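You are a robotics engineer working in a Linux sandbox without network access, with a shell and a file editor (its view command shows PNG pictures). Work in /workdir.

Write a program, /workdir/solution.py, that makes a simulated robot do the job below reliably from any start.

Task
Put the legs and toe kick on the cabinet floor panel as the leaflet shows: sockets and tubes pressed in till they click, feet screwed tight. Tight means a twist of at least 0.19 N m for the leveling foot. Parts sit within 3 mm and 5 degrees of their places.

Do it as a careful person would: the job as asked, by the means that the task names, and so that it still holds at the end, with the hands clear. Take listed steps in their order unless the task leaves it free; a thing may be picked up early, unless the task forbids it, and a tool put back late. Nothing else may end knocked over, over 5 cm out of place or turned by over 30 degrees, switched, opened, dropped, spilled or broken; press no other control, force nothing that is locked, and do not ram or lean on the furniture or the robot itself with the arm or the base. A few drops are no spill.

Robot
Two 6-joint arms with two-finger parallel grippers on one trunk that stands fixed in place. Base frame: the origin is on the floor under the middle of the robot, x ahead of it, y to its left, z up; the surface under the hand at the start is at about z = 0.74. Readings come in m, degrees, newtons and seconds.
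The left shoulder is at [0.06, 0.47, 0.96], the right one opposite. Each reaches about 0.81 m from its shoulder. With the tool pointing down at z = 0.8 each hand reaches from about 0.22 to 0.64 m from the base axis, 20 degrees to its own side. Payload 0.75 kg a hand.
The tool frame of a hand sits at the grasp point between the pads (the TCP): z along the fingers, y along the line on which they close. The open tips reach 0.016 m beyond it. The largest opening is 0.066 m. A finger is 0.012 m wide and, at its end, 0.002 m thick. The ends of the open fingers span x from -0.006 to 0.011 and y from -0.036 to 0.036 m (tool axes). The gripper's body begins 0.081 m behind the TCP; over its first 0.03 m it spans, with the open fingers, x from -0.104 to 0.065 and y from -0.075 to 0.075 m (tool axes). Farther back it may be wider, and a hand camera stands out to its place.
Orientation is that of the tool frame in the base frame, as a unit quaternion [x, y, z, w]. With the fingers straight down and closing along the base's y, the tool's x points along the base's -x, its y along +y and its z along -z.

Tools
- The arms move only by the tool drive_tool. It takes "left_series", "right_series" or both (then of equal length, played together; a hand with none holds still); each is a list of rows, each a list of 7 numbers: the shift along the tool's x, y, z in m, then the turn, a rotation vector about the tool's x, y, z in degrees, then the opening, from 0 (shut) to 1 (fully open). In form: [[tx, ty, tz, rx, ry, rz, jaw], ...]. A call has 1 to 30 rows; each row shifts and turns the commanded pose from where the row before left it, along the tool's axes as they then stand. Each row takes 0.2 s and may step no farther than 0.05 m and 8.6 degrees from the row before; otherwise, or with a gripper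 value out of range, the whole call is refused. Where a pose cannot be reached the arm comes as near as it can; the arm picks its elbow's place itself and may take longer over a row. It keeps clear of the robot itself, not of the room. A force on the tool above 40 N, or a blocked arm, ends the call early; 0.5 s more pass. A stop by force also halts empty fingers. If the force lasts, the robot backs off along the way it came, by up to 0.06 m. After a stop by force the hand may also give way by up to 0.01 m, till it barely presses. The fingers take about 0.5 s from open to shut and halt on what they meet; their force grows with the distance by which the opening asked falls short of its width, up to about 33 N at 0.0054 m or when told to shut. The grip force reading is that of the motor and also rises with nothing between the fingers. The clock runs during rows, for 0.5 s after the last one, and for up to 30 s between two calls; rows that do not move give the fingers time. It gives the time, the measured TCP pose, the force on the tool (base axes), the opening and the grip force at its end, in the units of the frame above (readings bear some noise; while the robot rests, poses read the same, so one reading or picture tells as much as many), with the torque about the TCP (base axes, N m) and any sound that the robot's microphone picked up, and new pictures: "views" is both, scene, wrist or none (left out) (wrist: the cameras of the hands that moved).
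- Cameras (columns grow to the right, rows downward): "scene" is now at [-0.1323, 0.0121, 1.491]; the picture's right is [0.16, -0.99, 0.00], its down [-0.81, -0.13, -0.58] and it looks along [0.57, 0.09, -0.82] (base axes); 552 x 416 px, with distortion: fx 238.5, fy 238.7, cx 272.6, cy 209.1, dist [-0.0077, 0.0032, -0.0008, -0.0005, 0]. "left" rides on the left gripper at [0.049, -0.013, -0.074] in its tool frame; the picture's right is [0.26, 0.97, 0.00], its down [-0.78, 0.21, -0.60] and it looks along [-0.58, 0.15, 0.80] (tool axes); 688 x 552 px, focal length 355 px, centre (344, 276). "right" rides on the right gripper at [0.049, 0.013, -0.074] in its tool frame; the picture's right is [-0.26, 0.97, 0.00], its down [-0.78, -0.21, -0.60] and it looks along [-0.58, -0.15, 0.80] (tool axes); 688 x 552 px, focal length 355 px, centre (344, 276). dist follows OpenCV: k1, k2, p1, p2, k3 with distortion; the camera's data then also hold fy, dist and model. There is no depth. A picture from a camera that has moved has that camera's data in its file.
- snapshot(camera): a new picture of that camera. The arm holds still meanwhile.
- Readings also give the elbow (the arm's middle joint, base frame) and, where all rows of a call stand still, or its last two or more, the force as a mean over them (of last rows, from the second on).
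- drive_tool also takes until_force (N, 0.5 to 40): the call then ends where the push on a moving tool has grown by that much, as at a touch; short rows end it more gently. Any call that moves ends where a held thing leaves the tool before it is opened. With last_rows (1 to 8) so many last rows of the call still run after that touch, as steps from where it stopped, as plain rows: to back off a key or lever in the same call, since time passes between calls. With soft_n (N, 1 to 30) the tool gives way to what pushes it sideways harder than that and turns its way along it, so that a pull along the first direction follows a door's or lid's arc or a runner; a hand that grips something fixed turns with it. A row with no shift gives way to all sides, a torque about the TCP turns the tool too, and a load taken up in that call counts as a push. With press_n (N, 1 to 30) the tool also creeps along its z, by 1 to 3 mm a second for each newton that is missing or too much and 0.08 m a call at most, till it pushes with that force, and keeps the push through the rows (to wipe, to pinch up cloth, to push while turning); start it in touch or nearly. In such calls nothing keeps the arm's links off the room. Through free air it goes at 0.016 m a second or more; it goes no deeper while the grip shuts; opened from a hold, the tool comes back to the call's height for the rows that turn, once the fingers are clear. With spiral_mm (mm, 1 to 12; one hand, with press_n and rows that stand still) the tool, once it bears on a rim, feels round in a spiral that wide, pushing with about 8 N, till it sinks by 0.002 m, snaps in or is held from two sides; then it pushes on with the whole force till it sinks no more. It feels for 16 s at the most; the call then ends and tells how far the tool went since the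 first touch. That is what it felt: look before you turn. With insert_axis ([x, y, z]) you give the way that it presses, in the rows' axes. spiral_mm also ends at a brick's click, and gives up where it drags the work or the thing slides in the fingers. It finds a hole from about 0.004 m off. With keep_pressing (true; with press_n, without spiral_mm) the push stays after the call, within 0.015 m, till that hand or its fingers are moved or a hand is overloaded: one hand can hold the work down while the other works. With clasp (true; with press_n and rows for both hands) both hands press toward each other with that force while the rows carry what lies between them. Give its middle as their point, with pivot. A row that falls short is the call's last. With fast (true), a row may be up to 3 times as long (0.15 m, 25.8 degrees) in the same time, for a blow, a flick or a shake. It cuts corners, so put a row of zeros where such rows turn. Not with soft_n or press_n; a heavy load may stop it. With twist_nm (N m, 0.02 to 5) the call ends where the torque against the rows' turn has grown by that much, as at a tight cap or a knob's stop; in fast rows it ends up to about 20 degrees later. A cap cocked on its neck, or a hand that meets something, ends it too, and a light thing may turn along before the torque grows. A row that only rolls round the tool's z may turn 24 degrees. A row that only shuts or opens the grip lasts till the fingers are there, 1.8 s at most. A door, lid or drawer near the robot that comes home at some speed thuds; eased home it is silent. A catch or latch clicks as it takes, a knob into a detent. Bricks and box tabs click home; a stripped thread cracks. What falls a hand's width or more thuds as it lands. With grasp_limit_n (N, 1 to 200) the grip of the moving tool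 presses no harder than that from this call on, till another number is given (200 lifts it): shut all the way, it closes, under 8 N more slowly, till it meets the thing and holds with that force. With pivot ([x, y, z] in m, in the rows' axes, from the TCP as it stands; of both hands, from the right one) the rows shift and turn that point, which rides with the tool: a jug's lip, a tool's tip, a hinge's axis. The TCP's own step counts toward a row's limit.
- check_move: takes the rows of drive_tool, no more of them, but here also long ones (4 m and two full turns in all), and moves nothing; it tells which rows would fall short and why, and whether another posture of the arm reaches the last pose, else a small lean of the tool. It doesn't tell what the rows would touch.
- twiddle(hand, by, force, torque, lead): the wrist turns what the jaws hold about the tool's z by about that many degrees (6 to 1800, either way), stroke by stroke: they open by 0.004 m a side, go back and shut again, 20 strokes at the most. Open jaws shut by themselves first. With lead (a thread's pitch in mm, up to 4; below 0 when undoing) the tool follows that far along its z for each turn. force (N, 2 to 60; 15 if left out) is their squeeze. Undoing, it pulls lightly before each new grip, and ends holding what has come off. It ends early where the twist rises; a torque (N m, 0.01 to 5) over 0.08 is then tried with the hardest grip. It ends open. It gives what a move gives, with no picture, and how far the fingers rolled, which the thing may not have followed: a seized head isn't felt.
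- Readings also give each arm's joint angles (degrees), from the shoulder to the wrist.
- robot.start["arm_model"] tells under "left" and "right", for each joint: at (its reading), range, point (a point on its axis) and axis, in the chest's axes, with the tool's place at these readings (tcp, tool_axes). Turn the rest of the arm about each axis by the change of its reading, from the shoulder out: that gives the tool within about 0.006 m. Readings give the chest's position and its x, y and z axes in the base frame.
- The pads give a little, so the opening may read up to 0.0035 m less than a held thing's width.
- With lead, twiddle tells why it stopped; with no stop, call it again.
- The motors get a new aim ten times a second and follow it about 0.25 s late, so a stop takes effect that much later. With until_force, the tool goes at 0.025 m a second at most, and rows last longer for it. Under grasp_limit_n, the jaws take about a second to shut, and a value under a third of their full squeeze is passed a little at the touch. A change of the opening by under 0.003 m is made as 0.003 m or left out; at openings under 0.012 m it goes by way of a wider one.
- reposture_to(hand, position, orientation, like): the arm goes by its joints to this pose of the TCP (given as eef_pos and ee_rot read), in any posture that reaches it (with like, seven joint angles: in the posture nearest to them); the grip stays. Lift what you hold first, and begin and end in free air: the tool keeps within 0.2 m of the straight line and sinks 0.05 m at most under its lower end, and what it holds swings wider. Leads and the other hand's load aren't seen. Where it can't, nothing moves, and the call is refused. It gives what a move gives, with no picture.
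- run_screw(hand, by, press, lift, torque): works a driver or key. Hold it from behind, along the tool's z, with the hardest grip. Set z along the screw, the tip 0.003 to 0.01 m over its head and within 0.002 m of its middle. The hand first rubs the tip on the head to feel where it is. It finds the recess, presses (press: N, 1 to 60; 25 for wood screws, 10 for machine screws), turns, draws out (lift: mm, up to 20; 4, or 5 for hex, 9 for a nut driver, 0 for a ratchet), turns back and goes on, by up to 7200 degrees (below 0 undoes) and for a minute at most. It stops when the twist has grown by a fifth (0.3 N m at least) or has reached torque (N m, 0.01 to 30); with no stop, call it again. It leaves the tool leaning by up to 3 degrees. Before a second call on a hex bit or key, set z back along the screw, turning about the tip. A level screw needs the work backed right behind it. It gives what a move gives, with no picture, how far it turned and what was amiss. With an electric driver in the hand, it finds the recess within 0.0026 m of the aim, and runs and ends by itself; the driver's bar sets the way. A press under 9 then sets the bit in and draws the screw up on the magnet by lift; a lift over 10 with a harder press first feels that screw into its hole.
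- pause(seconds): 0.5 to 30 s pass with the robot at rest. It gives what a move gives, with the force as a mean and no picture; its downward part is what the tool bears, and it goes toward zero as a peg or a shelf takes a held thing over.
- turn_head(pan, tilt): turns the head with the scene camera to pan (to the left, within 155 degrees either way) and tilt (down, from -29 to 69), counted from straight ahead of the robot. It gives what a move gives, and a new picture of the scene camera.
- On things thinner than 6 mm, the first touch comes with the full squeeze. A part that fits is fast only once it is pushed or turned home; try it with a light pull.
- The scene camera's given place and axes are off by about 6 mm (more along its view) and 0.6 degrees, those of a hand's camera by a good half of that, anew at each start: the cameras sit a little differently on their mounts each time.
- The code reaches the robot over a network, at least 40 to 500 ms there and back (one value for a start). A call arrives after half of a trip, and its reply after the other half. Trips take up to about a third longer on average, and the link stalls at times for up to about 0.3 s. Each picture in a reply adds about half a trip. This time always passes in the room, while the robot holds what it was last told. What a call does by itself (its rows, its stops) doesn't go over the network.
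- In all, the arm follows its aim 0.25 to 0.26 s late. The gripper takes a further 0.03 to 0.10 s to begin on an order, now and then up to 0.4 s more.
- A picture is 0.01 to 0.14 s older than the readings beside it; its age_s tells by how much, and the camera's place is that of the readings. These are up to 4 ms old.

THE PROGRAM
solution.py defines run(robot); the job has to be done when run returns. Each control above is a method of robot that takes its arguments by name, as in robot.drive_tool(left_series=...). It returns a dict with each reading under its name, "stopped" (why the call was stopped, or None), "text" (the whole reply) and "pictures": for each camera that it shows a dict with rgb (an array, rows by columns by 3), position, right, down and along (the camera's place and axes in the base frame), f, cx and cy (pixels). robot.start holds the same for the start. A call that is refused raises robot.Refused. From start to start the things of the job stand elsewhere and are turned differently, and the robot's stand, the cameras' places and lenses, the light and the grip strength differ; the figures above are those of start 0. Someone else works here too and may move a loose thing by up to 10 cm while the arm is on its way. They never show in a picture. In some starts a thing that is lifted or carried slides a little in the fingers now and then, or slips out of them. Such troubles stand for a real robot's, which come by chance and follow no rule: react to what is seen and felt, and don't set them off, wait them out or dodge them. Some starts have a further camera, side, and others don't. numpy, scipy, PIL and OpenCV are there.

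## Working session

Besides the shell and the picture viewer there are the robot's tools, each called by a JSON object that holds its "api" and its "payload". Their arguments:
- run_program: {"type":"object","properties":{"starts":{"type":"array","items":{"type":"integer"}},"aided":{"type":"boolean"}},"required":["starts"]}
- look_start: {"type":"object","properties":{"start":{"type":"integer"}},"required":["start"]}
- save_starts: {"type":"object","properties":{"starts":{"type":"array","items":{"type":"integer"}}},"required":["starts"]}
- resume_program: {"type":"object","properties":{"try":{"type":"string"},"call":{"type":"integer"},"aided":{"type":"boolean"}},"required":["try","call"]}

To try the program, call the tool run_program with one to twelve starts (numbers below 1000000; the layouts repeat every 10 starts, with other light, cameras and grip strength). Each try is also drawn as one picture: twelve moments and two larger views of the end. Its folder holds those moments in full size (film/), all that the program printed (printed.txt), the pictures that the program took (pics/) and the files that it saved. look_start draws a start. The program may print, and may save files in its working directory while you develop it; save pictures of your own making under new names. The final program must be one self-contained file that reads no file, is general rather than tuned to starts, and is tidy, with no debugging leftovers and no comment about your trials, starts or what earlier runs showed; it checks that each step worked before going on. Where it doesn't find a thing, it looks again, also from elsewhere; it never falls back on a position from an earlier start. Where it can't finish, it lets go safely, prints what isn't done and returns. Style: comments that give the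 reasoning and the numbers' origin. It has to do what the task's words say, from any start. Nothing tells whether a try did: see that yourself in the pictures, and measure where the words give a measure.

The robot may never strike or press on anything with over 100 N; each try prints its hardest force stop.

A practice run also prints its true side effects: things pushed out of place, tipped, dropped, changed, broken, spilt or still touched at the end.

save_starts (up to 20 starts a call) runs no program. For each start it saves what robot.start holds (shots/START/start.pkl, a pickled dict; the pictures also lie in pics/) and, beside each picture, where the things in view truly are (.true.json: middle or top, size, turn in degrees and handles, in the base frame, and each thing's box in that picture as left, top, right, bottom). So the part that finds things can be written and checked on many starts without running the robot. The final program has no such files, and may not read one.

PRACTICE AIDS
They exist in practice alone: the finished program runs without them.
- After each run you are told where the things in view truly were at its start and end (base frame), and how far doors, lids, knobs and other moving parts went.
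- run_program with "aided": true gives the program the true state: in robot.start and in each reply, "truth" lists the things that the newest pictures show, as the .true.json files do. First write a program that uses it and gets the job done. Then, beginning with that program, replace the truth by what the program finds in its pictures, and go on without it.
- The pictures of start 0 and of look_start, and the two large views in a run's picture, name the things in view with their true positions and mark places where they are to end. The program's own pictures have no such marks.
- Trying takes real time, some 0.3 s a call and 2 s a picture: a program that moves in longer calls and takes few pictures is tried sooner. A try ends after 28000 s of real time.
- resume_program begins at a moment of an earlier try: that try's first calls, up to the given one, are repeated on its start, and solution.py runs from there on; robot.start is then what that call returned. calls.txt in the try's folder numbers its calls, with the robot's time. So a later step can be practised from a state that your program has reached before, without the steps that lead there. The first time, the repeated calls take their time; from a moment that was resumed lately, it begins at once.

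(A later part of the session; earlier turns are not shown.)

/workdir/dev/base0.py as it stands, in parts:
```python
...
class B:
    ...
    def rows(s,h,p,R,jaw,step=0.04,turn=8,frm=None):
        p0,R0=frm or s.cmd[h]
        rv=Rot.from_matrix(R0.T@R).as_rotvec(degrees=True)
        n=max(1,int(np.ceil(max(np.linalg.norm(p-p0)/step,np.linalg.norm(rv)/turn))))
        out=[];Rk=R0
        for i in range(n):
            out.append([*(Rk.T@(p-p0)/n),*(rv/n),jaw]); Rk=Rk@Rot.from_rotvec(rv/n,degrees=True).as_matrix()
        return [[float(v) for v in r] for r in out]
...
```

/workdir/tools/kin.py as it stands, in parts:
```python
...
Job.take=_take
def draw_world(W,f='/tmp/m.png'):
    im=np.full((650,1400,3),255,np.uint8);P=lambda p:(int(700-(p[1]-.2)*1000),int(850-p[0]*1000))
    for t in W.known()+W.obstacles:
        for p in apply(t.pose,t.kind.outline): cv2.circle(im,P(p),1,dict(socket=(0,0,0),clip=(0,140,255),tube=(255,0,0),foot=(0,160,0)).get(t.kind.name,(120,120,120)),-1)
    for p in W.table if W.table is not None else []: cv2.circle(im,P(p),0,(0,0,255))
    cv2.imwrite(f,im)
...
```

```bash
cd /workdir && for s in 0 1 2 3 4 5 6 7 9; do echo 100$s $(ls runs/035_start100$s/pics/*.png | xargs -n1 basename | sort -n | tail -14 | sed 's/.png//' | tr '\n' ' '); done; sed -n 395,535p src/85_job.py
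```

```text
1000 999_left 1001_left 1009_left 1011_left 1013_scene 1014_left 1019_left 1020_scene 1022_left 1023_scene 1025_left 1026_left 1027_scene 1040_scene
1001 1262_left 1276_left 1278_left 1280_left 1282_scene 1283_left 1288_left 1289_scene 1291_left 1292_scene 1294_left 1295_left 1296_scene 1311_scene
1002 1357_left 1372_left 1374_left 1376_left 1378_scene 1379_left 1385_left 1386_scene 1388_left 1389_scene 1391_left 1392_left 1393_scene 1407_scene
1003 1025_left 1040_left 1042_left 1044_left 1046_scene 1047_left 1053_left 1054_scene 1056_left 1057_scene 1059_left 1060_left 1061_scene 1074_scene
1004 1155_left 1157_left 1164_left 1166_left 1168_scene 1169_left 1174_left 1175_scene 1178_left 1179_scene 1181_left 1182_left 1183_scene 1197_scene
1005 1152_left 1166_left 1168_left 1170_left 1172_scene 1173_left 1179_left 1180_scene 1182_left 1183_scene 1185_left 1186_left 1187_scene 1200_scene
1006 1288_left 1290_left 1297_left 1299_left 1301_scene 1302_left 1307_left 1308_scene 1310_left 1311_scene 1313_left 1314_left 1315_scene 1328_scene
1007 1207_left 1209_left 1216_left 1218_left 1220_scene 1221_left 1228_left 1229_scene 1231_left 1232_scene 1234_left 1235_left 1236_scene 1249_scene
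1009 1147_left 1154_left 1156_left 1164_left 1166_scene 1167_left 1172_left 1173_scene 1175_left 1176_scene 1178_left 1179_left 1180_scene 1194_scene
            arm.opening = opening
            self.travel(arm, arm.joints(world.panel.pose @ edge @ hold @ shift(z=-BACK_OFF)))
            pose = self.sight_part(arm.look(), clip)
            if pose is None:
                raise Trouble(f"{describe(seat)} can't be made out")
            miss = (inv(seat.pose @ turn("z", stage)) @ clip.pose @ tongue)[:2, 3]
            trace("clip miss", round(miss[1] * 1000, 1), heading(clip.pose[:3, 0]).round(1), side, arm.side, mm(hold))
            if not stage and miss[0] < 0 and abs(miss[1]) < min(0.0009 + 0.0002 * count, 0.002):
                return True
            if miss[0] > 0 or not 0 < side * miss[1] < 0.0105:
                continue        # it has turned since the last look
            edge = pose @ inv(clip.pose) @ edge
            check(arm.slide(edge @ hold @ shift(z=-0.018), exact=True) or arm.settle(edge @ hold, 0.002, 2))
            short = side * (inv(edge) @ arm.here @ inv(hold))[1, 3] / abs(hold[1, 1])
            # So light a limit makes the fingers shut slowly; a knock would send the clip spinning.
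            arm.grip(gap - 2 * short, rest=4, grasp_limit_n=2)
            trace("nudged", arm.gap, round(gap - 2 * short, 4), mm(inv(edge @ hold) @ arm.here))
            arm.grip(opening, grasp_limit_n=FULL_GRIP)
            check(arm.back_off())
            # The next look is from where it is expected: a degree short of its aim.
            clip.pose = clip.pose @ turn("z", stage - side - heading(clip.pose[:3, 0]))
        return False

    def hang(self, arm, seat):
        """Lower the board in front of the legs, move its pockets over the tongues, and let it down onto them."""
        world, aside = self.world, shift(x=-0.006)
        self.bring(arm, world.panel.pose @ seat.pose @ aside, ENTRY[BOARD] + HOVER[BOARD])
        for offset in (0, 0, 0.002, -0.002):
            check(arm.slide(shift(z=0.042) @ world.panel.pose @ seat.pose @ aside @ inv(arm.load.pose), exact=True))
            self.sight_assembly(arm.look(), world.panel.pose @ seat.pose)
            self.inspect(arm)
            goal = world.panel.pose @ seat.pose @ shift(y=offset)
            self.lower(arm, goal @ shift(0.0005, 0, ENTRY[BOARD]))
            for height in (0.016, 0.009, 0.003, -0.002):
                check(arm.slide(shift(z=height) @ goal @ inv(arm.load.pose), exact=True))
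                trace("sunk", mm(inv(goal) @ arm.held.pose), arm.force)
                if arm.held.pose[2, 3] > goal[2, 3] + height + 0.007:
                    break
            else:
                arm.push(0 * UP)
                return
            arm.push(0 * UP, rest=0)
            check(arm.slide(shift(z=goal[2, 3] + 0.042 - arm.held.pose[2, 3]) @ arm.here, rest=0))
        raise Trouble("the board's pockets do not take the tongues")

    def check_board(self, seat):
        """Tells whether the board hangs. Beside a tongue instead of on it, a pocket would hold it 8 mm off."""
        world = self.world
        for arm in self.arms:
            self.park(arm)
        self.take_back()
        board = world.loose[-1]
        pose = self.sight_board(board, board.pose, [0.005, 0.005, 0.001, 0.3, 0.3, 1], steps(0.012, 0.002, span(2, 1)))
        board.pose = level(pose, PANEL_Z)
        pockets = np.array([[0, -0.135, 0], [0, 0.135, 0]])
        misses = apply(inv(world.panel.pose @ seat.pose) @ board.pose, pockets) - pockets
        trace("board misses", (misses * 1000).round(1).ravel())
        if np.abs(misses).max() > 0.0035:
            return False
        world.fitted.append(world.loose.pop().moved(inv(world.panel.pose)))
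        return True

    # -- Step by step

    def plan(self, parts, seat):
        world = self.world
        goal, rise = world.panel.pose @ seat.pose, ENTRY[seat.kind] - HOME[seat.kind] + HOVER[seat.kind]
        if not parts:
            raise Trouble(f"no {seat.kind.name} is to be found")
        if seat.kind is BOARD:
            # The clips turn freely, and may have crept round while the feet went on.
            if all([self.aim_clip(part, its_seat) for part, its_seat in zip(world.fitted, SEATS) if part.kind is CLIP]):
                carry = plan_board(world, parts[0], goal)
            elif world.inset(parts[0].middle) > 0:
                carry = plan_board(world, parts[0])     # it stands in the way to them
            else:
                raise Trouble("a clip's tongue can't be turned to the front")
        else:
            # Failing that, a part may be easier to take once it lies nearer.
            carry = plan_carry(world, parts, goal, rise) or next(filter(None, (plan_drag(world, part) for part in parts)), None)
        if carry is None:
            raise Trouble(f"no hand can bring {describe(seat)}")
        trace("==", describe(seat), carry.arm.side, round(carry.cost, 1), carry.final, carry.cant, "tilts",
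              angle((carry.part.pose @ carry.hold)[:3, 2], -UP).round(), angle((carry.place @ carry.hold)[:3, 2], -UP).round())
        return carry

    def make_way(self, seat):
        """Move one thing that blocks a part, or fetch a part that the legs will block. Tells whether there was one.

        While the table is still full, only the way to the sockets is cleared."""
        world, order = self.world, [*KIT, BOARD]
        legs = [other.moved(world.panel.pose) for other in SEATS[self.done:] if other.kind in (TUBE, FOOT)]

        for part in world.lying(SOCKET) if seat.kind is SOCKET else [part for part in world.loose if part.kind in KIT]:
            # Parts of an earlier step will be gone by then.
            later = [other for other in world.loose if order.index(other.kind) > order.index(part.kind)]
            far = too_far(world, part)
            bearable = hardship(world, part, [], far) + STOPOVER
            carry = plan_drag(world, part) if far else None
            if carry and carry.cost < 1.25 * bearable + 2:
                trace("== drag", part.kind.name, carry.arm.side, round(carry.cost, 1), round(bearable, 1), carry.arm.joints(part.pose @ carry.hold).round(), mm(carry.hold))
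                self.relocate(carry)
                return True
            if hardship(world, part, later + legs * (part.kind is not SOCKET), far) > bearable:
                costs = [hardship(world, part, [other], far) for other in later]
                thing = later[np.argmax(costs)] if max(costs, default=0) > bearable - STOPOVER / 2 else part
                if thing.kind is BOARD:
                    carry = plan_board(world, thing)
                else:
                    goal = next(other for other in SEATS[self.done:] if other.kind is thing.kind).moved(world.panel.pose)
                    carry = plan_carry(world, [thing], goal.pose, HOVER[thing.kind], legs)
                if carry and thing not in self.cleared:
                    trace("== make way", thing.kind.name, carry.arm.side, round(carry.cost, 1), carry.cant, carry.dragged, mm(carry.place))
                    self.relocate(carry)
                    if not carry.dragged:
                        self.cleared.append(world.loose[-1])
                    return True
        return False

    def advance(self, seat):
        """One more move toward this seat's part being done. Tells whether it is."""
        world, arm = self.world, None
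        if len(world.fitted) == self.done:
            if self.make_way(seat):
                return False
            carry = self.plan(world.lying(seat.kind), seat)
            self.threaded, self.link.heard = False, ""
            if not carry.final:
                self.relocate(carry)
                return False
            self.take(carry)
            self.install(carry, seat)
            arm = carry.arm
            checkpoint(self)
        return self.finish(seat, arm)

    def begin(self):
        world = self.world
        self.get_bearings()
        self.survey()
        # Parts are set down only among the places where things lay at first: that is table for sure.
```

```bash
cd /workdir && cat > tools/endv.py <<'EOF'
# endv.py RUN STARTS... : the hand's last two views with the board in the fingers, and the last head view
import sys,glob,cv2,numpy as np
run=sys.argv[1];rows=[]
for s in sys.argv[2:]:
    d=f'/workdir/runs/{run}_start{s}/pics/';fs=sorted(glob.glob(d+'*.png'),key=lambda f:int(f.split('/')[-1].split('_')[0]))
    hand=[f for f in fs if 'scene' not in f];sc=[f for f in fs if 'scene' in f]
    g=lambda im:(255*(im/255.)**.7).astype(np.uint8)
    a=cv2.resize(g(cv2.imread(hand[-1])),(516,414));b=cv2.resize(g(cv2.imread(sc[-1]))[90:270,130:370],(552,414),interpolation=cv2.INTER_CUBIC)
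    r=np.hstack([a,b]);cv2.putText(r,s,(5,25),0,.9,(0,255,255),2);rows.append(r)
while len(rows)%2: rows.append(rows[0]*0)
cv2.imwrite('/tmp/m.png',np.vstack([np.hstack(rows[i:i+2]) for i in range(0,len(rows),2)]))
EOF
python3 tools/endv.py 035 1000 1001 1002 1003 1004 1005
```

```text
(no output)
```

View /tmp/m.png

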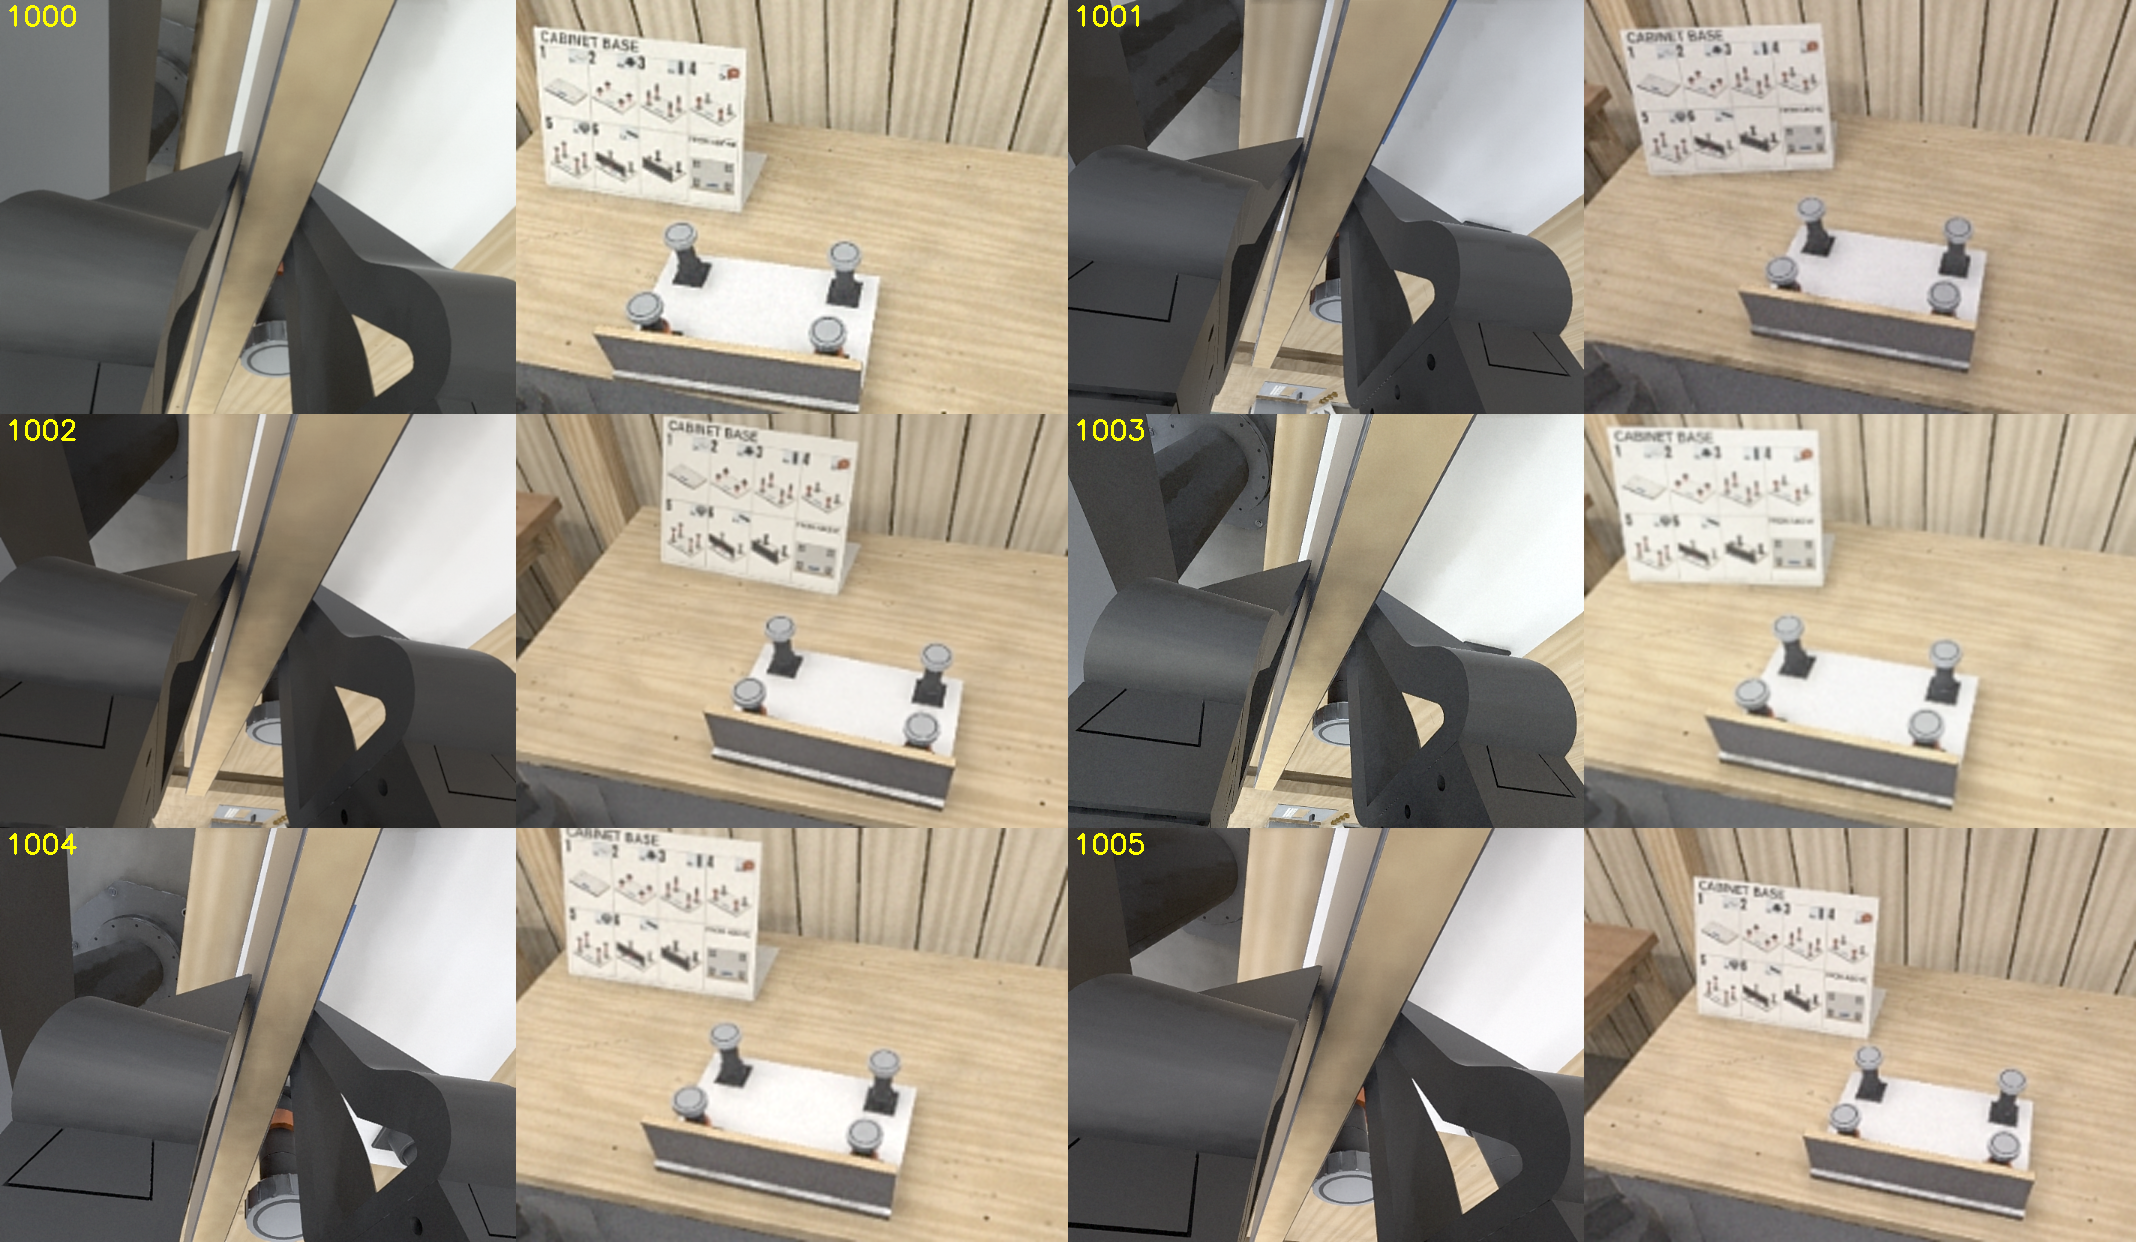

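```bash
cd /workdir && cat src/25_parts.py; grep -n "def find_tongue" -B1 -A42 src/60_find.py; sed -n 1,24p src/85_job.py; sed -n 44,132p src/85_job.py
```

```text
# The kit, measured in pictures (mm). Each part's frame has z along the leg.
LEGS = [(-66, -135), (-66, 135), (82, -135), (82, 135)]     # the front pair first
PEGS = grid([-19, 19], [-19, 19])
EDGING = (150, 125, 90)
PANEL = Kind("panel", [Block((-130, 130), (-190, 190), (-18, 0), WHITE, sides=(EDGING, EDGING)),
                       Block((-85, -61), (-50, 50), (0, 0.02), BLUE)]
             + [Ring(9.5, (0, 0.02), HOLE, centre=peg + leg) for leg in LEGS for peg in PEGS])
SOCKET = Kind("socket", [Block((-27.7, 27.7), (-27.7, 27.7), (10, 15), BLACK), Ring(41.6, (15, 38.8), BLACK, bore=32.7)]
              + [Ring(9, (0, 10), BLACK, centre=peg) for peg in PEGS],
              symmetry=90, width=0.042, holds=[(28, 10, 0)], tumbles=(67, 106))
TUBE = Kind("tube", [Ring(31.6, (0, 61), BLACK), Ring(31.6, (61, 85), BLACK, bore=25)],
            symmetry=0, width=0.032, holds=[(62, 12, 0), (42, 12, 0.5), (23, 12, 1), (42, 4, 4)], rests=(0, 90))
CLIP = Kind("clip", [Ring(44, (0, 14.2), ORANGE, bore=33.4), Block((-34, -20), (-7.2, 7.2), (0, 5), ORANGE),
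                     Block((-37.5, -34), (-7, 7), (0, 32.3), ORANGE)],
            width=0.044, holds=[(9, 6, 0)])
BARE_RING = Kind("ring", CLIP.solids[:1])
TONGUE = np.vstack([grid([-35.7], [-4, 0, 4], range(4, 30, 3)), grid([-31, -28, -25], [-4, 0, 4], [4])]) * MM
FOOT = Kind("foot", [Ring(51, (20, 34), GREY), Ring(23.5, (0, 20), (120, 120, 122)),
                     Ring(43.3, (34, 34.02), RUBBER, bore=37.5)],
            symmetry=0, width=0.052, holds=[(27, 11, 0)], tumbles=(55.5, 90))
BOARD = Kind("board", [Block((-8, 8), (-190, 190), (0, 98), WOOD, sides=(SLATE, WOOD))] + [
    block for y in (-135, 135) for block in (Block((14.8, 17.2), (y - 12.9, y + 12.9), (39, 62), ORANGE),
                                             Block((8, 14.8), (y - 12.9, y - 9.6), (39, 62), ORANGE),
                                             Block((8, 14.8), (y + 9.6, y + 12.9), (39, 62), ORANGE))],
    width=0.016, holds=[(72, 12, 0), (82, 10, 1)])
PANEL_Z = TABLE_Z + 0.018
193-
194:def find_tongue(view, clip, others):
195-    """The turn of a clip that lays its tongue on orange, and the share of the tongue that then shows."""
196-    spins = span(180, 4)
197-    points = apply(clip.pose @ turn("z", spins), TONGUE).reshape(-1, 3)
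198-    pixels, rays = view.project(points), unit(points - view.eye)
199-    # Before or behind the ring, all is orange anyway.
200-    telling = (view.shows(pixels) & (cast(view.eye, rays, others)[0] > norm(points - view.eye))
201-               & np.isinf(cast(view.eye, rays, [replace(clip, kind=BARE_RING)])[0]))
202-    # The clip's green is at most 0.6 of its red; the wood's is about 0.8, and all else is grey.
203-    red, green, _ = lookup(view.rgb, pixels).T
204-    votes = (np.sign(0.7 * red - green) * telling).reshape(len(spins), -1)
205-    shares = ndimage.uniform_filter1d(votes.mean(1), 3, mode="wrap")
206-    # A tongue that is hidden is taken to be where it was.
207-    best = np.argmax(shares - 0.1 * np.minimum(np.abs(spins) / 30, 1))
208-    return spins[best], shares[best]
209-
210-
211-def with_tongue(view, part, others, seen):
212-    """A clip's ring fits at any turn. So the fit `seen` is done anew if the tongue shows somewhere else."""
213-    spin, share = find_tongue(view, part.moved(seen.move), others) if part.kind is CLIP else (0, 0)
214-    # A stub that peeps out from behind a finger tells the turn only roughly.
215-    if abs(spin) < (2 if share > 0.4 else 18):
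216-        return seen
217-    pose = seen.move @ part.pose @ turn("z", spin)
218-    again = fit([view], [replace(part, pose=pose)], others, pose, [0.001, 0.001, 0.001, 0.3, 0.3, 3])
219-    return replace(again, move=again.move @ pose @ inv(part.pose)) if abs(spin) > 10 or again.merit > seen.merit else seen
220-
221-
222-def check_ends(view, tube, others):
223-    """Weigh what the view tells of a tube's ends. Tells whether they had to be swapped."""
224-    tube.evidence += open_end_evidence(view, tube, others)
225-    trace("ends", round(tube.evidence, 1))
226-    swapped = tube.evidence < 0
227-    if swapped:
228-        tube.pose = tube.pose @ shift(z=2 * TUBE.middle[2]) @ turn("x", 180)
229-    tube.evidence = min(abs(tube.evidence), 2.5)
230-    return swapped
231-
232-
233-def open_end_evidence(view, tube, others):
234-    """Over 1 if the view shows a tube's open end where its pose has it, under -1 if at the other end."""
235-    def brightness(points):
236-        """The logarithm of the light at points on the tube; NaN where they are hidden."""


# ---------------------------------------------------------------------------
# The job
# ---------------------------------------------------------------------------

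# Heights of a part's origin over the panel (m): where it meets its seat's rim, and where it is home.
ENTRY = {SOCKET: 0.0, TUBE: 0.028, CLIP: 0.091, FOOT: 0.091, BOARD: 0.024}
HOME = {SOCKET: -0.011, TUBE: 0.005, CLIP: 0.028, FOOT: 0.071, BOARD: 0.0}
# A part is looked at from this far over its seat; a tube from higher, lest its end vanish against the black socket.
HOVER = {SOCKET: 0.025, TUBE: 0.045, CLIP: 0.025, FOOT: 0.025, BOARD: 0.09}
STEP_LEAD = 0.003 * 7.5 / 360      # the thread's pitch is 3 mm, and a stroke's poses are 7.5 degrees apart
# The wrist's reading includes up to 0.15 N m of its own friction; this leaves half as much again as the 0.19 asked for.
TIGHT = 0.44
BOARD_X = -0.1125       # its slots then have the tongues in their middle

# The leaflet's order. The rear legs come first in each step, so that no arm has to reach over the front ones.
SEATS = [Thing(kind, shift(*np.multiply(leg, MM), HOME[kind])) for kind in (SOCKET, TUBE, CLIP, FOOT)
         for leg in (LEGS[:2] if kind is CLIP else LEGS[2:] + LEGS[:2])] + [Thing(BOARD, shift(x=BOARD_X))]


def describe(seat):
    x, y = seat.pose[:2, 3]
    return f"the {seat.kind.name}" + (f" at the {'front' if x < 0 else 'rear'} {'left' if y > 0 else 'right'}" if y else "")
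    @property
    def caught(self):
        """Whether the part in work is on its thread, or has clicked and not popped out since."""
        return self.threaded or self.link.heard.rfind("snap") > self.link.heard.rfind("pop")

    # -- Seeing the seats

    def sight_assembly(self, view, near, but=None):
        """The panel's pose as the view has it round the pose `near`. It lies loose and may have slid."""
        world = self.world
        things = [world.panel] + [part.moved(world.panel.pose) for part in world.fitted if part is not but]
        others = world.loose + [arm.held for arm in self.arms if arm.load] + ([but.moved(world.panel.pose)] if but else [])
        seen = fit([view], things, others, at(near), [0.003, 0.003, 0.001, 0.15, 0.15, 0.5], (6, 3, 2, 1.2))
        if seen.share < 0.7:
            wider = search([view], things, others, at(near), [0.02, 0.02, 0.001, 0.15, 0.15, 3],
                           steps(0.024, 0.002, span(4, 2)), blur=4)
            seen = max(seen, wider, key=lambda result: result.merit)
        trace("seat", "", view, things, seen, at(near))
        if seen.sought < 25:
            return world.panel.pose     # the view shows next to nothing of it
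        if seen.share < 0.45:
            raise Trouble("the panel is not where it was")
        pose = seen.move @ world.panel.pose
        world.panel.pose = level(pose, PANEL_Z)
        return pose

    def sight_part(self, view, part):
        """Where the view shows a part of the assembly, or None. Notes in `part` how it sits on the panel."""
        world, kind = self.world, part.kind
        panel = self.sight_assembly(view, world.panel.pose @ part.pose, but=part)
        thing = part.moved(panel)
        others = [other.moved(panel @ inv(world.panel.pose)) for other in world.known() if other.kind is PANEL
                  or norm(other.middle - part.moved(world.panel.pose).middle) > 1e-6]
        frame = thing.pose @ shift(z=kind.middle[2])
        sigma = [0.001, 0.001, 0.004, 0.7, 0.7, 6 if kind is CLIP else 0.7]
        seen = fit([view], [thing], others, frame, sigma, (8, 4, 2, 1.2))
        if seen.share < 0.7:
            heights = np.arange(HOME[kind], ENTRY[kind] + 0.001, 0.001) - part.pose[2, 3]
            moves = grid(span(0.002, 0.001), span(0.002, 0.001), heights, [0], [0], [0])
            if kind is FOOT:
                moves = np.vstack([moves, leanings(grid(span(0.033, 0.0015), span(0.033, 0.0015)))])
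            wider = search([view], [thing], others, frame, [0.003, 0.003, 0.01, 2, 2, 10], moves, blur=4)
            seen = max(seen, wider, key=lambda result: result.merit)
        seen = with_tongue(view, thing, others, seen)
        trace("part", kind.name, view, thing, seen, frame)
        if seen.share < 0.4:
            return None
        thing = thing.moved(seen.move)
        part.pose = inv(panel) @ thing.pose
        return thing.pose if kind is not CLIP or find_tongue(view, thing, others)[1] > 0.25 else None

    def examine(self, seat, arm=None):
        """How far the part in work is off its seat, as a step. It is looked at from up to three sides."""
        world, part = self.world, self.world.fitted[-1]
        for azimuth in ([None] if arm else []) + [0, 120, 240]:
            view = arm.look() if azimuth is None else self.look_at(part.moved(world.panel.pose).middle,
                                                                   azimuths=span(60, 20) + azimuth)
            if view and self.sight_part(view, part) is not None:
                off = to_step(inv(seat.pose) @ part.pose)
                off[3:] = angle(part.pose[:3, 2], UP), 0, wrap(heading(part.pose[:3, 0]), part.kind.symmetry or 1e-9)
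                trace("off", (off * [1000, 1000, 1000, 1, 1, 1]).round(1))
                return off
        if not self.caught:
            world.fitted.pop()
        raise Trouble(f"{describe(seat)} is not in its place")

    # -- Getting a part into its seat

    def lower(self, arm, rim):
        """Set the held part on the pose `rim`, correcting sideways while there is air under it."""
        T = rim @ inv(arm.load.pose)
        for height in (0.011, 0.006, 0.004, 0.003):
            check(arm.slide(shift(z=height) @ T, exact=True))
            miss = (arm.held.pose - rim)[:3, 3]
            if height < 0.01 and (norm(miss[:2]) < 0.0008 or miss[2] < 0.001):
                break
        trace("over", mm(inv(at(rim)) @ at(arm.held.pose)))
        check(arm.slide(shift(z=-0.002) @ T, exact=True))

    def wiggle_in(self, arm, rim):
        """Press lightly and stir, so that the chamfers lead the part in. Tells whether it sank.

        The panel slides at about 6 N, so the stirring stays at half of that."""
        def depth():
            trace("wiggle", mm(inv(rim) @ arm.held.pose), arm.force)
            return rim[2, 3] - arm.held.pose[2, 3]

        circle = np.radians(np.arange(12) * 60)
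        for sideways in (0, 1.8, 3):
```

```bash
cd /workdir && sed -n 132,262p src/85_job.py; echo ...; sed -n 352,396p src/85_job.py
```

```text
        for sideways in (0, 1.8, 3):
            stir = sideways * np.stack([np.cos(circle), np.sin(circle), 0 * circle], 1)
            check(arm.push(np.vstack([0 * UP, *stir[:12 * bool(sideways)], 0 * UP]) - 5 * UP))
            if 0.0015 < depth() < 0.004:
                check(arm.push(-11 * UP))       # it has found the hole, but is a tight fit
            if depth() > 0.004:
                return True
        return False

    def enter(self, arm, place):
        """Get the held part started in its seat, posed at `place` on the panel. Returns the seat as seen."""
        rise = ENTRY[arm.load.kind] - HOME[arm.load.kind]
        for offset in [(0, 0), (0, 0), (2, 0), (-2, 0), (0, 2), (0, -2)]:
            goal = self.world.panel.pose @ place
            goal = self.sight_assembly(self.bring(arm, goal, HOVER[arm.load.kind] + rise), goal) @ place
            rim = shift(*np.multiply(offset, MM), rise) @ goal
            self.lower(arm, rim)
            if self.wiggle_in(arm, rim):
                return goal
            arm.push(0 * UP, rest=0)
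            check(arm.slide(shift(z=0.02) @ arm.here, 0.02, rest=0))
        raise Trouble(f"the {arm.load.kind.name} does not go in")

    def press(self, arm, most, clicks=0):
        """Push down harder and harder, till there is one more click than `clicks`."""
        for force in np.arange(12, most + 1, 6):
            stopped = arm.push(-force * UP)
            trace("push", force, arm.here[:3, 3], arm.force, "snap" * (self.link.heard.count("snap") - clicks), stopped and stopped[:60])
            if self.link.heard.count("snap") > clicks or stopped:
                break
        arm.push(0 * UP)

    def slide_on(self, arm, place):
        """Lower a clip along its tube, and aim its tongue just before it lands."""
        goal = self.world.panel.pose @ place
        for height in (0.008, -0.002):
            x, y = arm.held.pose[:2, 3]
            check(arm.slide(shift(x - goal[0, 3], y - goal[1, 3], height) @ goal @ inv(arm.load.pose), exact=True))
            trace("slid", mm(inv(goal) @ arm.held.pose), arm.force)
            if height > 0:
                goal = self.sight_assembly(self.inspect(arm), goal) @ place
        arm.push(-4 * UP)
        arm.push(0 * UP)

    def install(self, carry, seat):
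        world, arm, kind = self.world, carry.arm, seat.kind
        place = inv(world.panel.pose) @ carry.place
        if kind is BOARD:
            self.hang(arm, seat)
        else:
            goal = self.enter(arm, place)
        if kind is TUBE:
            # It has dropped in askew, as the arm gives unevenly; it would jam if pressed like that.
            arm.push(0 * UP, rest=0)
            check(arm.slide(shift(z=min(arm.held.pose[2, 3] - goal[2, 3], 0.007)) @ goal @ inv(arm.load.pose)))
            trace("straight", mm(inv(goal) @ arm.held.pose), arm.force)
        if kind in (SOCKET, TUBE):
            self.press(arm, 30)     # from about 33 N on it slides in the fingers
        elif kind is CLIP:
            self.slide_on(arm, place)
        else:
            arm.push(0 * UP)
        height = (inv(world.panel.pose) @ arm.held.pose)[2, 3]
        try:
            self.let_go(arm, kind.width)
        finally:
            world.fitted.append(seat.moved(shift(z=max(height - HOME[kind], 0) * (not self.caught))))

    # -- Finishing a part that is in its seat

    def easiest(self, frame, holds, opening, things, costs=0):
        """The arm that most easily takes one of these poses in the frame, coming along its fingers; and that pose."""
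        way = frame @ holds @ shift(z=-np.linspace(0, BACK_OFF, 4))[:, None]
        room = hand_room(way, opening, things).min(0)
        costs = costs + np.where(room > 0, np.maximum(0.005 - room, 0) / 0.002, np.inf)
        costs = costs + [effort(arm, way[0]) + effort(arm, way[-1]) + np.nan_to_num(norm(arm.joints(way[0]) - arm.q)) / 200
                         for arm in self.arms]
        if np.isinf(costs).all():
            raise Trouble("no hand can get there")
        side, index = np.unravel_index(costs.argmin(), costs.shape)
        return self.arms[side], holds[index]

    def poke(self, part):
        """Press on a part with the fingertips, which can't slide as a grip does.

        Shut, they bear on a foot's top or in a tube's mouth. On a socket they bear on the plate beside the collar."""
        world, kind = self.world, part.kind
        height, opening = (0.015, kind.width + 0.012) if kind is SOCKET else (kind.corners[:, 2].max(), 0.0)
        frame = at(world.panel.pose @ part.pose)
        arm, hold = self.easiest(shift(z=0.012) @ frame, grasp(AZIMUTHS[:, None], span(35, 5), height, 0).reshape(-1, 4, 4),
                                 opening, world.things())
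        self.travel(arm, arm.joints(shift(z=0.04) @ frame @ hold))
        pose = self.sight_part(arm.look(), part)
        if pose is None:
            raise Trouble(f"the {kind.name} can't be seen from above")
        T = at(pose @ shift(z=height)) @ shift(z=-height) @ hold
        if kind is SOCKET:
            # One that has jammed askew is pressed where it stands high: 10 mm off its middle for 2 degrees.
            across = np.cross(T[:3, 1], UP)
            T = shift(*across * np.clip(-0.3 * across @ pose[:3, 2], -0.01, 0.01)) @ T
        arm.grip(opening, grasp_limit_n=FULL_GRIP)
        check(arm.descend(shift(z=0.003) @ T, 0.0015))
        if kind is SOCKET:
            arm.grip(kind.width + 0.002)
        clicks = self.link.heard.count("snap")
        check(arm.slide(shift(z=-0.026 if kind is TUBE else -0.002) @ T, 0.005, exact=True))
        self.press(arm, 24 if kind is FOOT else 36, clicks)     # the robot stops at 40 N
        arm.opening = opening
        check(arm.slide(shift(z=0.04) @ T))
        arm.grip(OPEN)
        return arm

    def straddle(self, foot):
        """Bring open fingers round a foot. Returns the arm, and the poses of a stroke about the leg's axis."""
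        world = self.world
        strokes = {arm: screw_stroke(world, arm, world.panel.pose @ foot.pose) for arm in self.arms}
        arm = max(strokes, key=lambda arm: len(strokes[arm]))
        stroke = inv(at(world.panel.pose @ foot.pose)) @ strokes[arm]
        trace("screw", arm.side, len(stroke))
        if len(stroke) < 6:
            raise Trouble("no hand can turn the foot")
        arm.opening = OPEN
        self.travel(arm, arm.joints(at(world.panel.pose @ foot.pose) @ stroke[0] @ shift(z=-0.045)))
        pose = self.sight_part(arm.look(), foot)
        if pose is None:
            raise Trouble("the foot can't be made out")
        stroke = at(pose @ shift(z=0.027)) @ shift(z=-0.027) @ stroke
        check(arm.slide(stroke[0] @ shift(z=-0.018), exact=True) or arm.descend(stroke[0]))
        return arm, stroke

    @staticmethod
...

    def finish(self, seat, arm):
        """Drive the part in work home, and see that it is. Tells whether it is done."""
        kind, part = seat.kind, self.world.fitted[-1]
        if kind is BOARD:
            return self.check_board(seat)
        off = self.examine(seat, arm)
        astray = norm(off[:2]) > 0.004 or off[3] > 6
        if not self.caught and (astray or (kind is CLIP and (abs(off[5]) > 4 or off[2] > 0.003))):
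            self.take_back()
            return False
        if kind is FOOT:
            tight = not astray and self.screw(part, seat)
            if norm((part.pose - seat.pose)[:2, 3]) > 0.004:
                self.stand_up(part, seat)
            # The turning may have worked the leg up a little.
            return norm(self.examine(seat, self.poke(part))[:3]) < 0.003 and tight
        if kind is not CLIP and not (self.caught and off[2] < 0.003):
            off = self.examine(seat, self.poke(part))
        return (self.caught or kind is CLIP) and norm(off[:2]) < 0.003 and off[2] < 0.003

    # -- The toe kick

    def aim_clip(self, clip, seat):
        """Swing a clip's tongue to the front with one fingertip. Tells whether it then points there.

        The hand comes to rest only roughly where it is sent, but the fingers go just where they are told.
        Each of them travels 13 mm, of which 9 mm (14 degrees) are used."""
        world, tongue, gap, opening = self.world, shift(x=-0.036), 0.03, 0.056
        yaw, roll, flip, lean = grid(span(30, 15), [0, 12, 24, 36], [0, 180], span(50, 10)).T
        ways = turn("z", yaw) @ turn("x", -roll) @ shift(y=-gap / 2) @ grasp(flip, lean, 0, 0)
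        for count in range(18):
            swing = heading(clip.pose[:3, 0])
            side, stage = -1 if swing > 0 else 1, swing - np.clip(swing, -14, 14)
            # The fingertip is to end at the tongue's edge, 8 mm under its top.
            edge = seat.pose @ turn("z", stage) @ tongue @ shift(y=side * 0.0074, z=0.024)
            holds = np.diag([1, side, 1, 1]) @ ways @ np.diag([1, side, 1, 1])
            legs = [part for part in world.fitted if part is not clip]
            costs = np.where(hand_room(edge @ holds, gap, legs) > 0.003, (yaw / 20) ** 2 + (roll / 40) ** 2, np.inf)
            try:
                arm, hold = self.easiest(world.panel.pose @ edge, holds, opening, world.things(), costs)
            except Trouble:
                return abs(swing) < 5
            arm.opening = opening
            self.travel(arm, arm.joints(world.panel.pose @ edge @ hold @ shift(z=-BACK_OFF)))
```

```bash
cd /workdir && head -14 src/10_geometry.py; cat dev/twist.py; cat tools/sub.sh; grep -n "def take_back" -A10 src/85_job.py src/80_hand.py; grep -n "def sight_board" -A22 src/*.py; grep -n "def known" -A12 src/50_world.py; sed -n 60,120p dev/wrap.py
```

```text
from dataclasses import dataclass, replace
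from functools import lru_cache, reduce
from itertools import product

import cv2
import numpy as np
from scipy import ndimage
from scipy.optimize import least_squares
from scipy.spatial import cKDTree
from scipy.spatial.transform import Rotation

MM = 0.001
UP = np.array([0.0, 0.0, 1.0])
TABLE_Z = 0.74

# clips are put on turned aside, to test aim_clip
TW={140:(50,-35),141:(-70,25),142:(110,-50),143:(-30,170),144:(35,75),145:(-120,-20)}.get(_START)
if TW:
    _S0=[s for s in SEATS];_ci=[i for i,s in enumerate(SEATS) if s.kind is CLIP]
    for i,a in zip(_ci,TW): SEATS[i]=replace(SEATS[i],pose=SEATS[i].pose@turn('z',a))
    _fin=Job.finish
    def _finish(s,seat,arm):
        if seat.kind is not CLIP: return _fin(s,seat,arm)
        s.examine(seat,arm);s.world.fitted[-1].pose=s.world.fitted[-1].pose@turn('z',-heading(s.world.fitted[-1].pose[:3,0])*(_START%2));SEATS[s.done]=_S0[s.done];return True
    Job.finish=_finish
#!/bin/bash
# dev program with a subset of the seats, e.g. tools/sub.sh 2,3,6,7,8,9,14
cd /workdir; cat src/[0-9]*.py dev/truth.py > solution.py
echo "SEATS=[SEATS[i] for i in ($1,)]" >> solution.py
cat dev/wrap.py dev/faults.py >> solution.py; python3 -m py_compile solution.py
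src/85_job.py:349:    def take_back(self):
src/85_job.py-350-        """Count the part in work as loose again, to be taken out and fitted anew."""
src/85_job.py-351-        self.world.loose.append(self.world.fitted.pop().moved(self.world.panel.pose))
src/85_job.py-352-
src/85_job.py-353-    def finish(self, seat, arm):
src/85_job.py-354-        """Drive the part in work home, and see that it is. Tells whether it is done."""
src/85_job.py-355-        kind, part = seat.kind, self.world.fitted[-1]
src/85_job.py-356-        if kind is BOARD:
src/85_job.py-357-            return self.check_board(seat)
src/85_job.py-358-        off = self.examine(seat, arm)
src/85_job.py-359-        astray = norm(off[:2]) > 0.004 or off[3] > 6
src/80_hand.py:67:    def sight_board(self, board, frame, sigma, moves):
src/80_hand.py-68-        """The board's pose as the head sees it against the panel; a hand that is over it sees it only edge on."""
src/80_hand.py-69-        world, view = self.world, self.head_view()
src/80_hand.py-70-        others = [thing for thing in world.loose if thing is not board] + [thing for arm in self.arms for thing in bulk(arm)]
src/80_hand.py-71-        seen = fit([view], world.assembly, others + [board], world.panel.pose, [0.003, 0.003, 0.001, 0.1, 0.1, 0.5], (3, 2, 1.2))
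src/80_hand.py-72-        trace("head", "", view, world.assembly, seen, world.panel.pose)
src/80_hand.py-73-        view.pose = inv(seen.move) @ view.pose
src/80_hand.py-74-        seen = search([view], [board], world.assembly + others, frame, sigma, moves, blur=1.2)
src/80_hand.py-75-        trace("held", "board", view, board, seen, frame)
src/80_hand.py-76-        if seen.share < 0.6:
src/80_hand.py-77-            raise Trouble("the board is not where it was")
src/80_hand.py-78-        return seen.move @ board.pose
src/80_hand.py-79-
src/80_hand.py-80-    def inspect(self, arm):
src/80_hand.py-81-        """Look how the load sits in the fingers. It may have slid between the pads, or turned about them."""
src/80_hand.py-82-        if not arm.holds:
src/80_hand.py-83-            raise Trouble(f"the {arm.load.kind.name} has slipped")
src/80_hand.py-84-        view, part, tool, others = arm.look(), arm.held, arm.here, self.world.known()
src/80_hand.py-85-        if part.kind is BOARD:
src/80_hand.py-86-            frame = part.pose @ shift(*apply(inv(arm.load.pose), PADS[None])[0])
src/80_hand.py-87-            slides = grid([0], span(0.02, 0.002), span(0.036, 0.002), span(24, 1), [0], [0])
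src/80_hand.py-88-            pose = self.sight_board(part, frame, [0.001, 0.01, 0.015, 5, 0.5, 0.5], slides)
src/80_hand.py-89-            arm.load = replace(part, pose=inv(tool) @ pose)
92:    def known(self, *but):
93-        return self.assembly + [thing for thing in self.loose if thing not in but]
94-
95-    def things(self, *but):
96-        return self.known(*but) + self.obstacles + [self.stand]
97-
98-    def room(self, arm, q):
99-        """The least spare room round the arm and its load in each of the postures q."""
100-        things, T = self.things(), arm.tool(q)
101-        for other in self.arms:
102-            if other is not arm:
103-                things += bulk(other) + ([other.held] if other.load else [])
104-        elbow, wrist, _ = arm.links(q)
        except EOFError: break
        if r.get('N',0)>call: return
        yield n,k,r
class _Logged:
    def __init__(s,robot):
        s._r=robot;s.start=robot.start;s.Refused=robot.Refused;s._k=0;s._f=open('log00.pk','wb');s._put('start',{},robot.start)
    def _put(s,name,k,r):
        r=dict(r);r['N']=_N[0];_T[0]=r.get('time',_T[0]);r['pictures']={c:dict(p,rgb=cv2.imencode('.png',p['rgb'],[cv2.IMWRITE_PNG_COMPRESSION,1])[1]) for c,p in r.get('pictures',{}).items()}
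        if s._f.tell()>30e6: s._k+=1;s._f=open('log%02d.pk'%s._k,'wb')
        _pk.dump((name,k,r),s._f);s._f.flush()
    def __getattr__(s,name):
        def f(**k):
            _N[0]+=1
            try: r=getattr(s._r,name)(**k)
            except s.Refused as e:
                _N[0]-=1;P('REFUSED',name,e);raise
            s._put(name,k,r)
            if name=='snapshot' and _JOB[0] and _JOB[0].done<len(SEATS) and 'truth' in r:
                if SEATS[_JOB[0].done].kind is FOOT: _leg(r)
                if SEATS[_JOB[0].done].kind is BOARD: _brd(r)
            return r
        return f
def _brd(r):
    T=r['truth'];T=T['things'] if isinstance(T,dict) else T
    P('   true',*[(t['name'].split()[-1],t['centre'],int(t['yaw']),t['tilt']) for t in T if t['name'].split()[-1] in('board','clip','panel')])
def _leg(r):
    J=_JOB[0];c=(J.world.panel.pose@SEATS[J.done].pose)[:2,3];T=r['truth'];T=T['things'] if isinstance(T,dict) else T
    T=sorted([t for t in T if norm(np.array(t['centre'][:2])-c)<.035 and ('socket' in t['name'] or 'foot' in t['name'])],key=lambda t:t['name'])
    C=[t['yaw'] for t in (r['truth']['things'] if isinstance(r['truth'],dict) else r['truth']) if 'clip' in t['name'] and norm(np.array(t['centre'][:2])-c)<.035]
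    if len(T)==2: P('   true','sock t%d'%T[0]['tilt'],T[0]['foot_top_z'],'foot',T[1]['centre'],'y%d'%T[1]['yaw'],C or '')
_run=run;_init=Rig.__init__
def _new(s,robot): _init(s,robot);_JOB[0]=s
Rig.__init__=_new
def run(robot):
    t=_time.time()
    try: _run(_Logged(robot))
    except Exception: P(_tb.format_exc());print('CRASH',_tb.format_exc()[-90:])
    P('real %.0f cpu %.0f'%(_time.time()-t,_time.process_time()))
```

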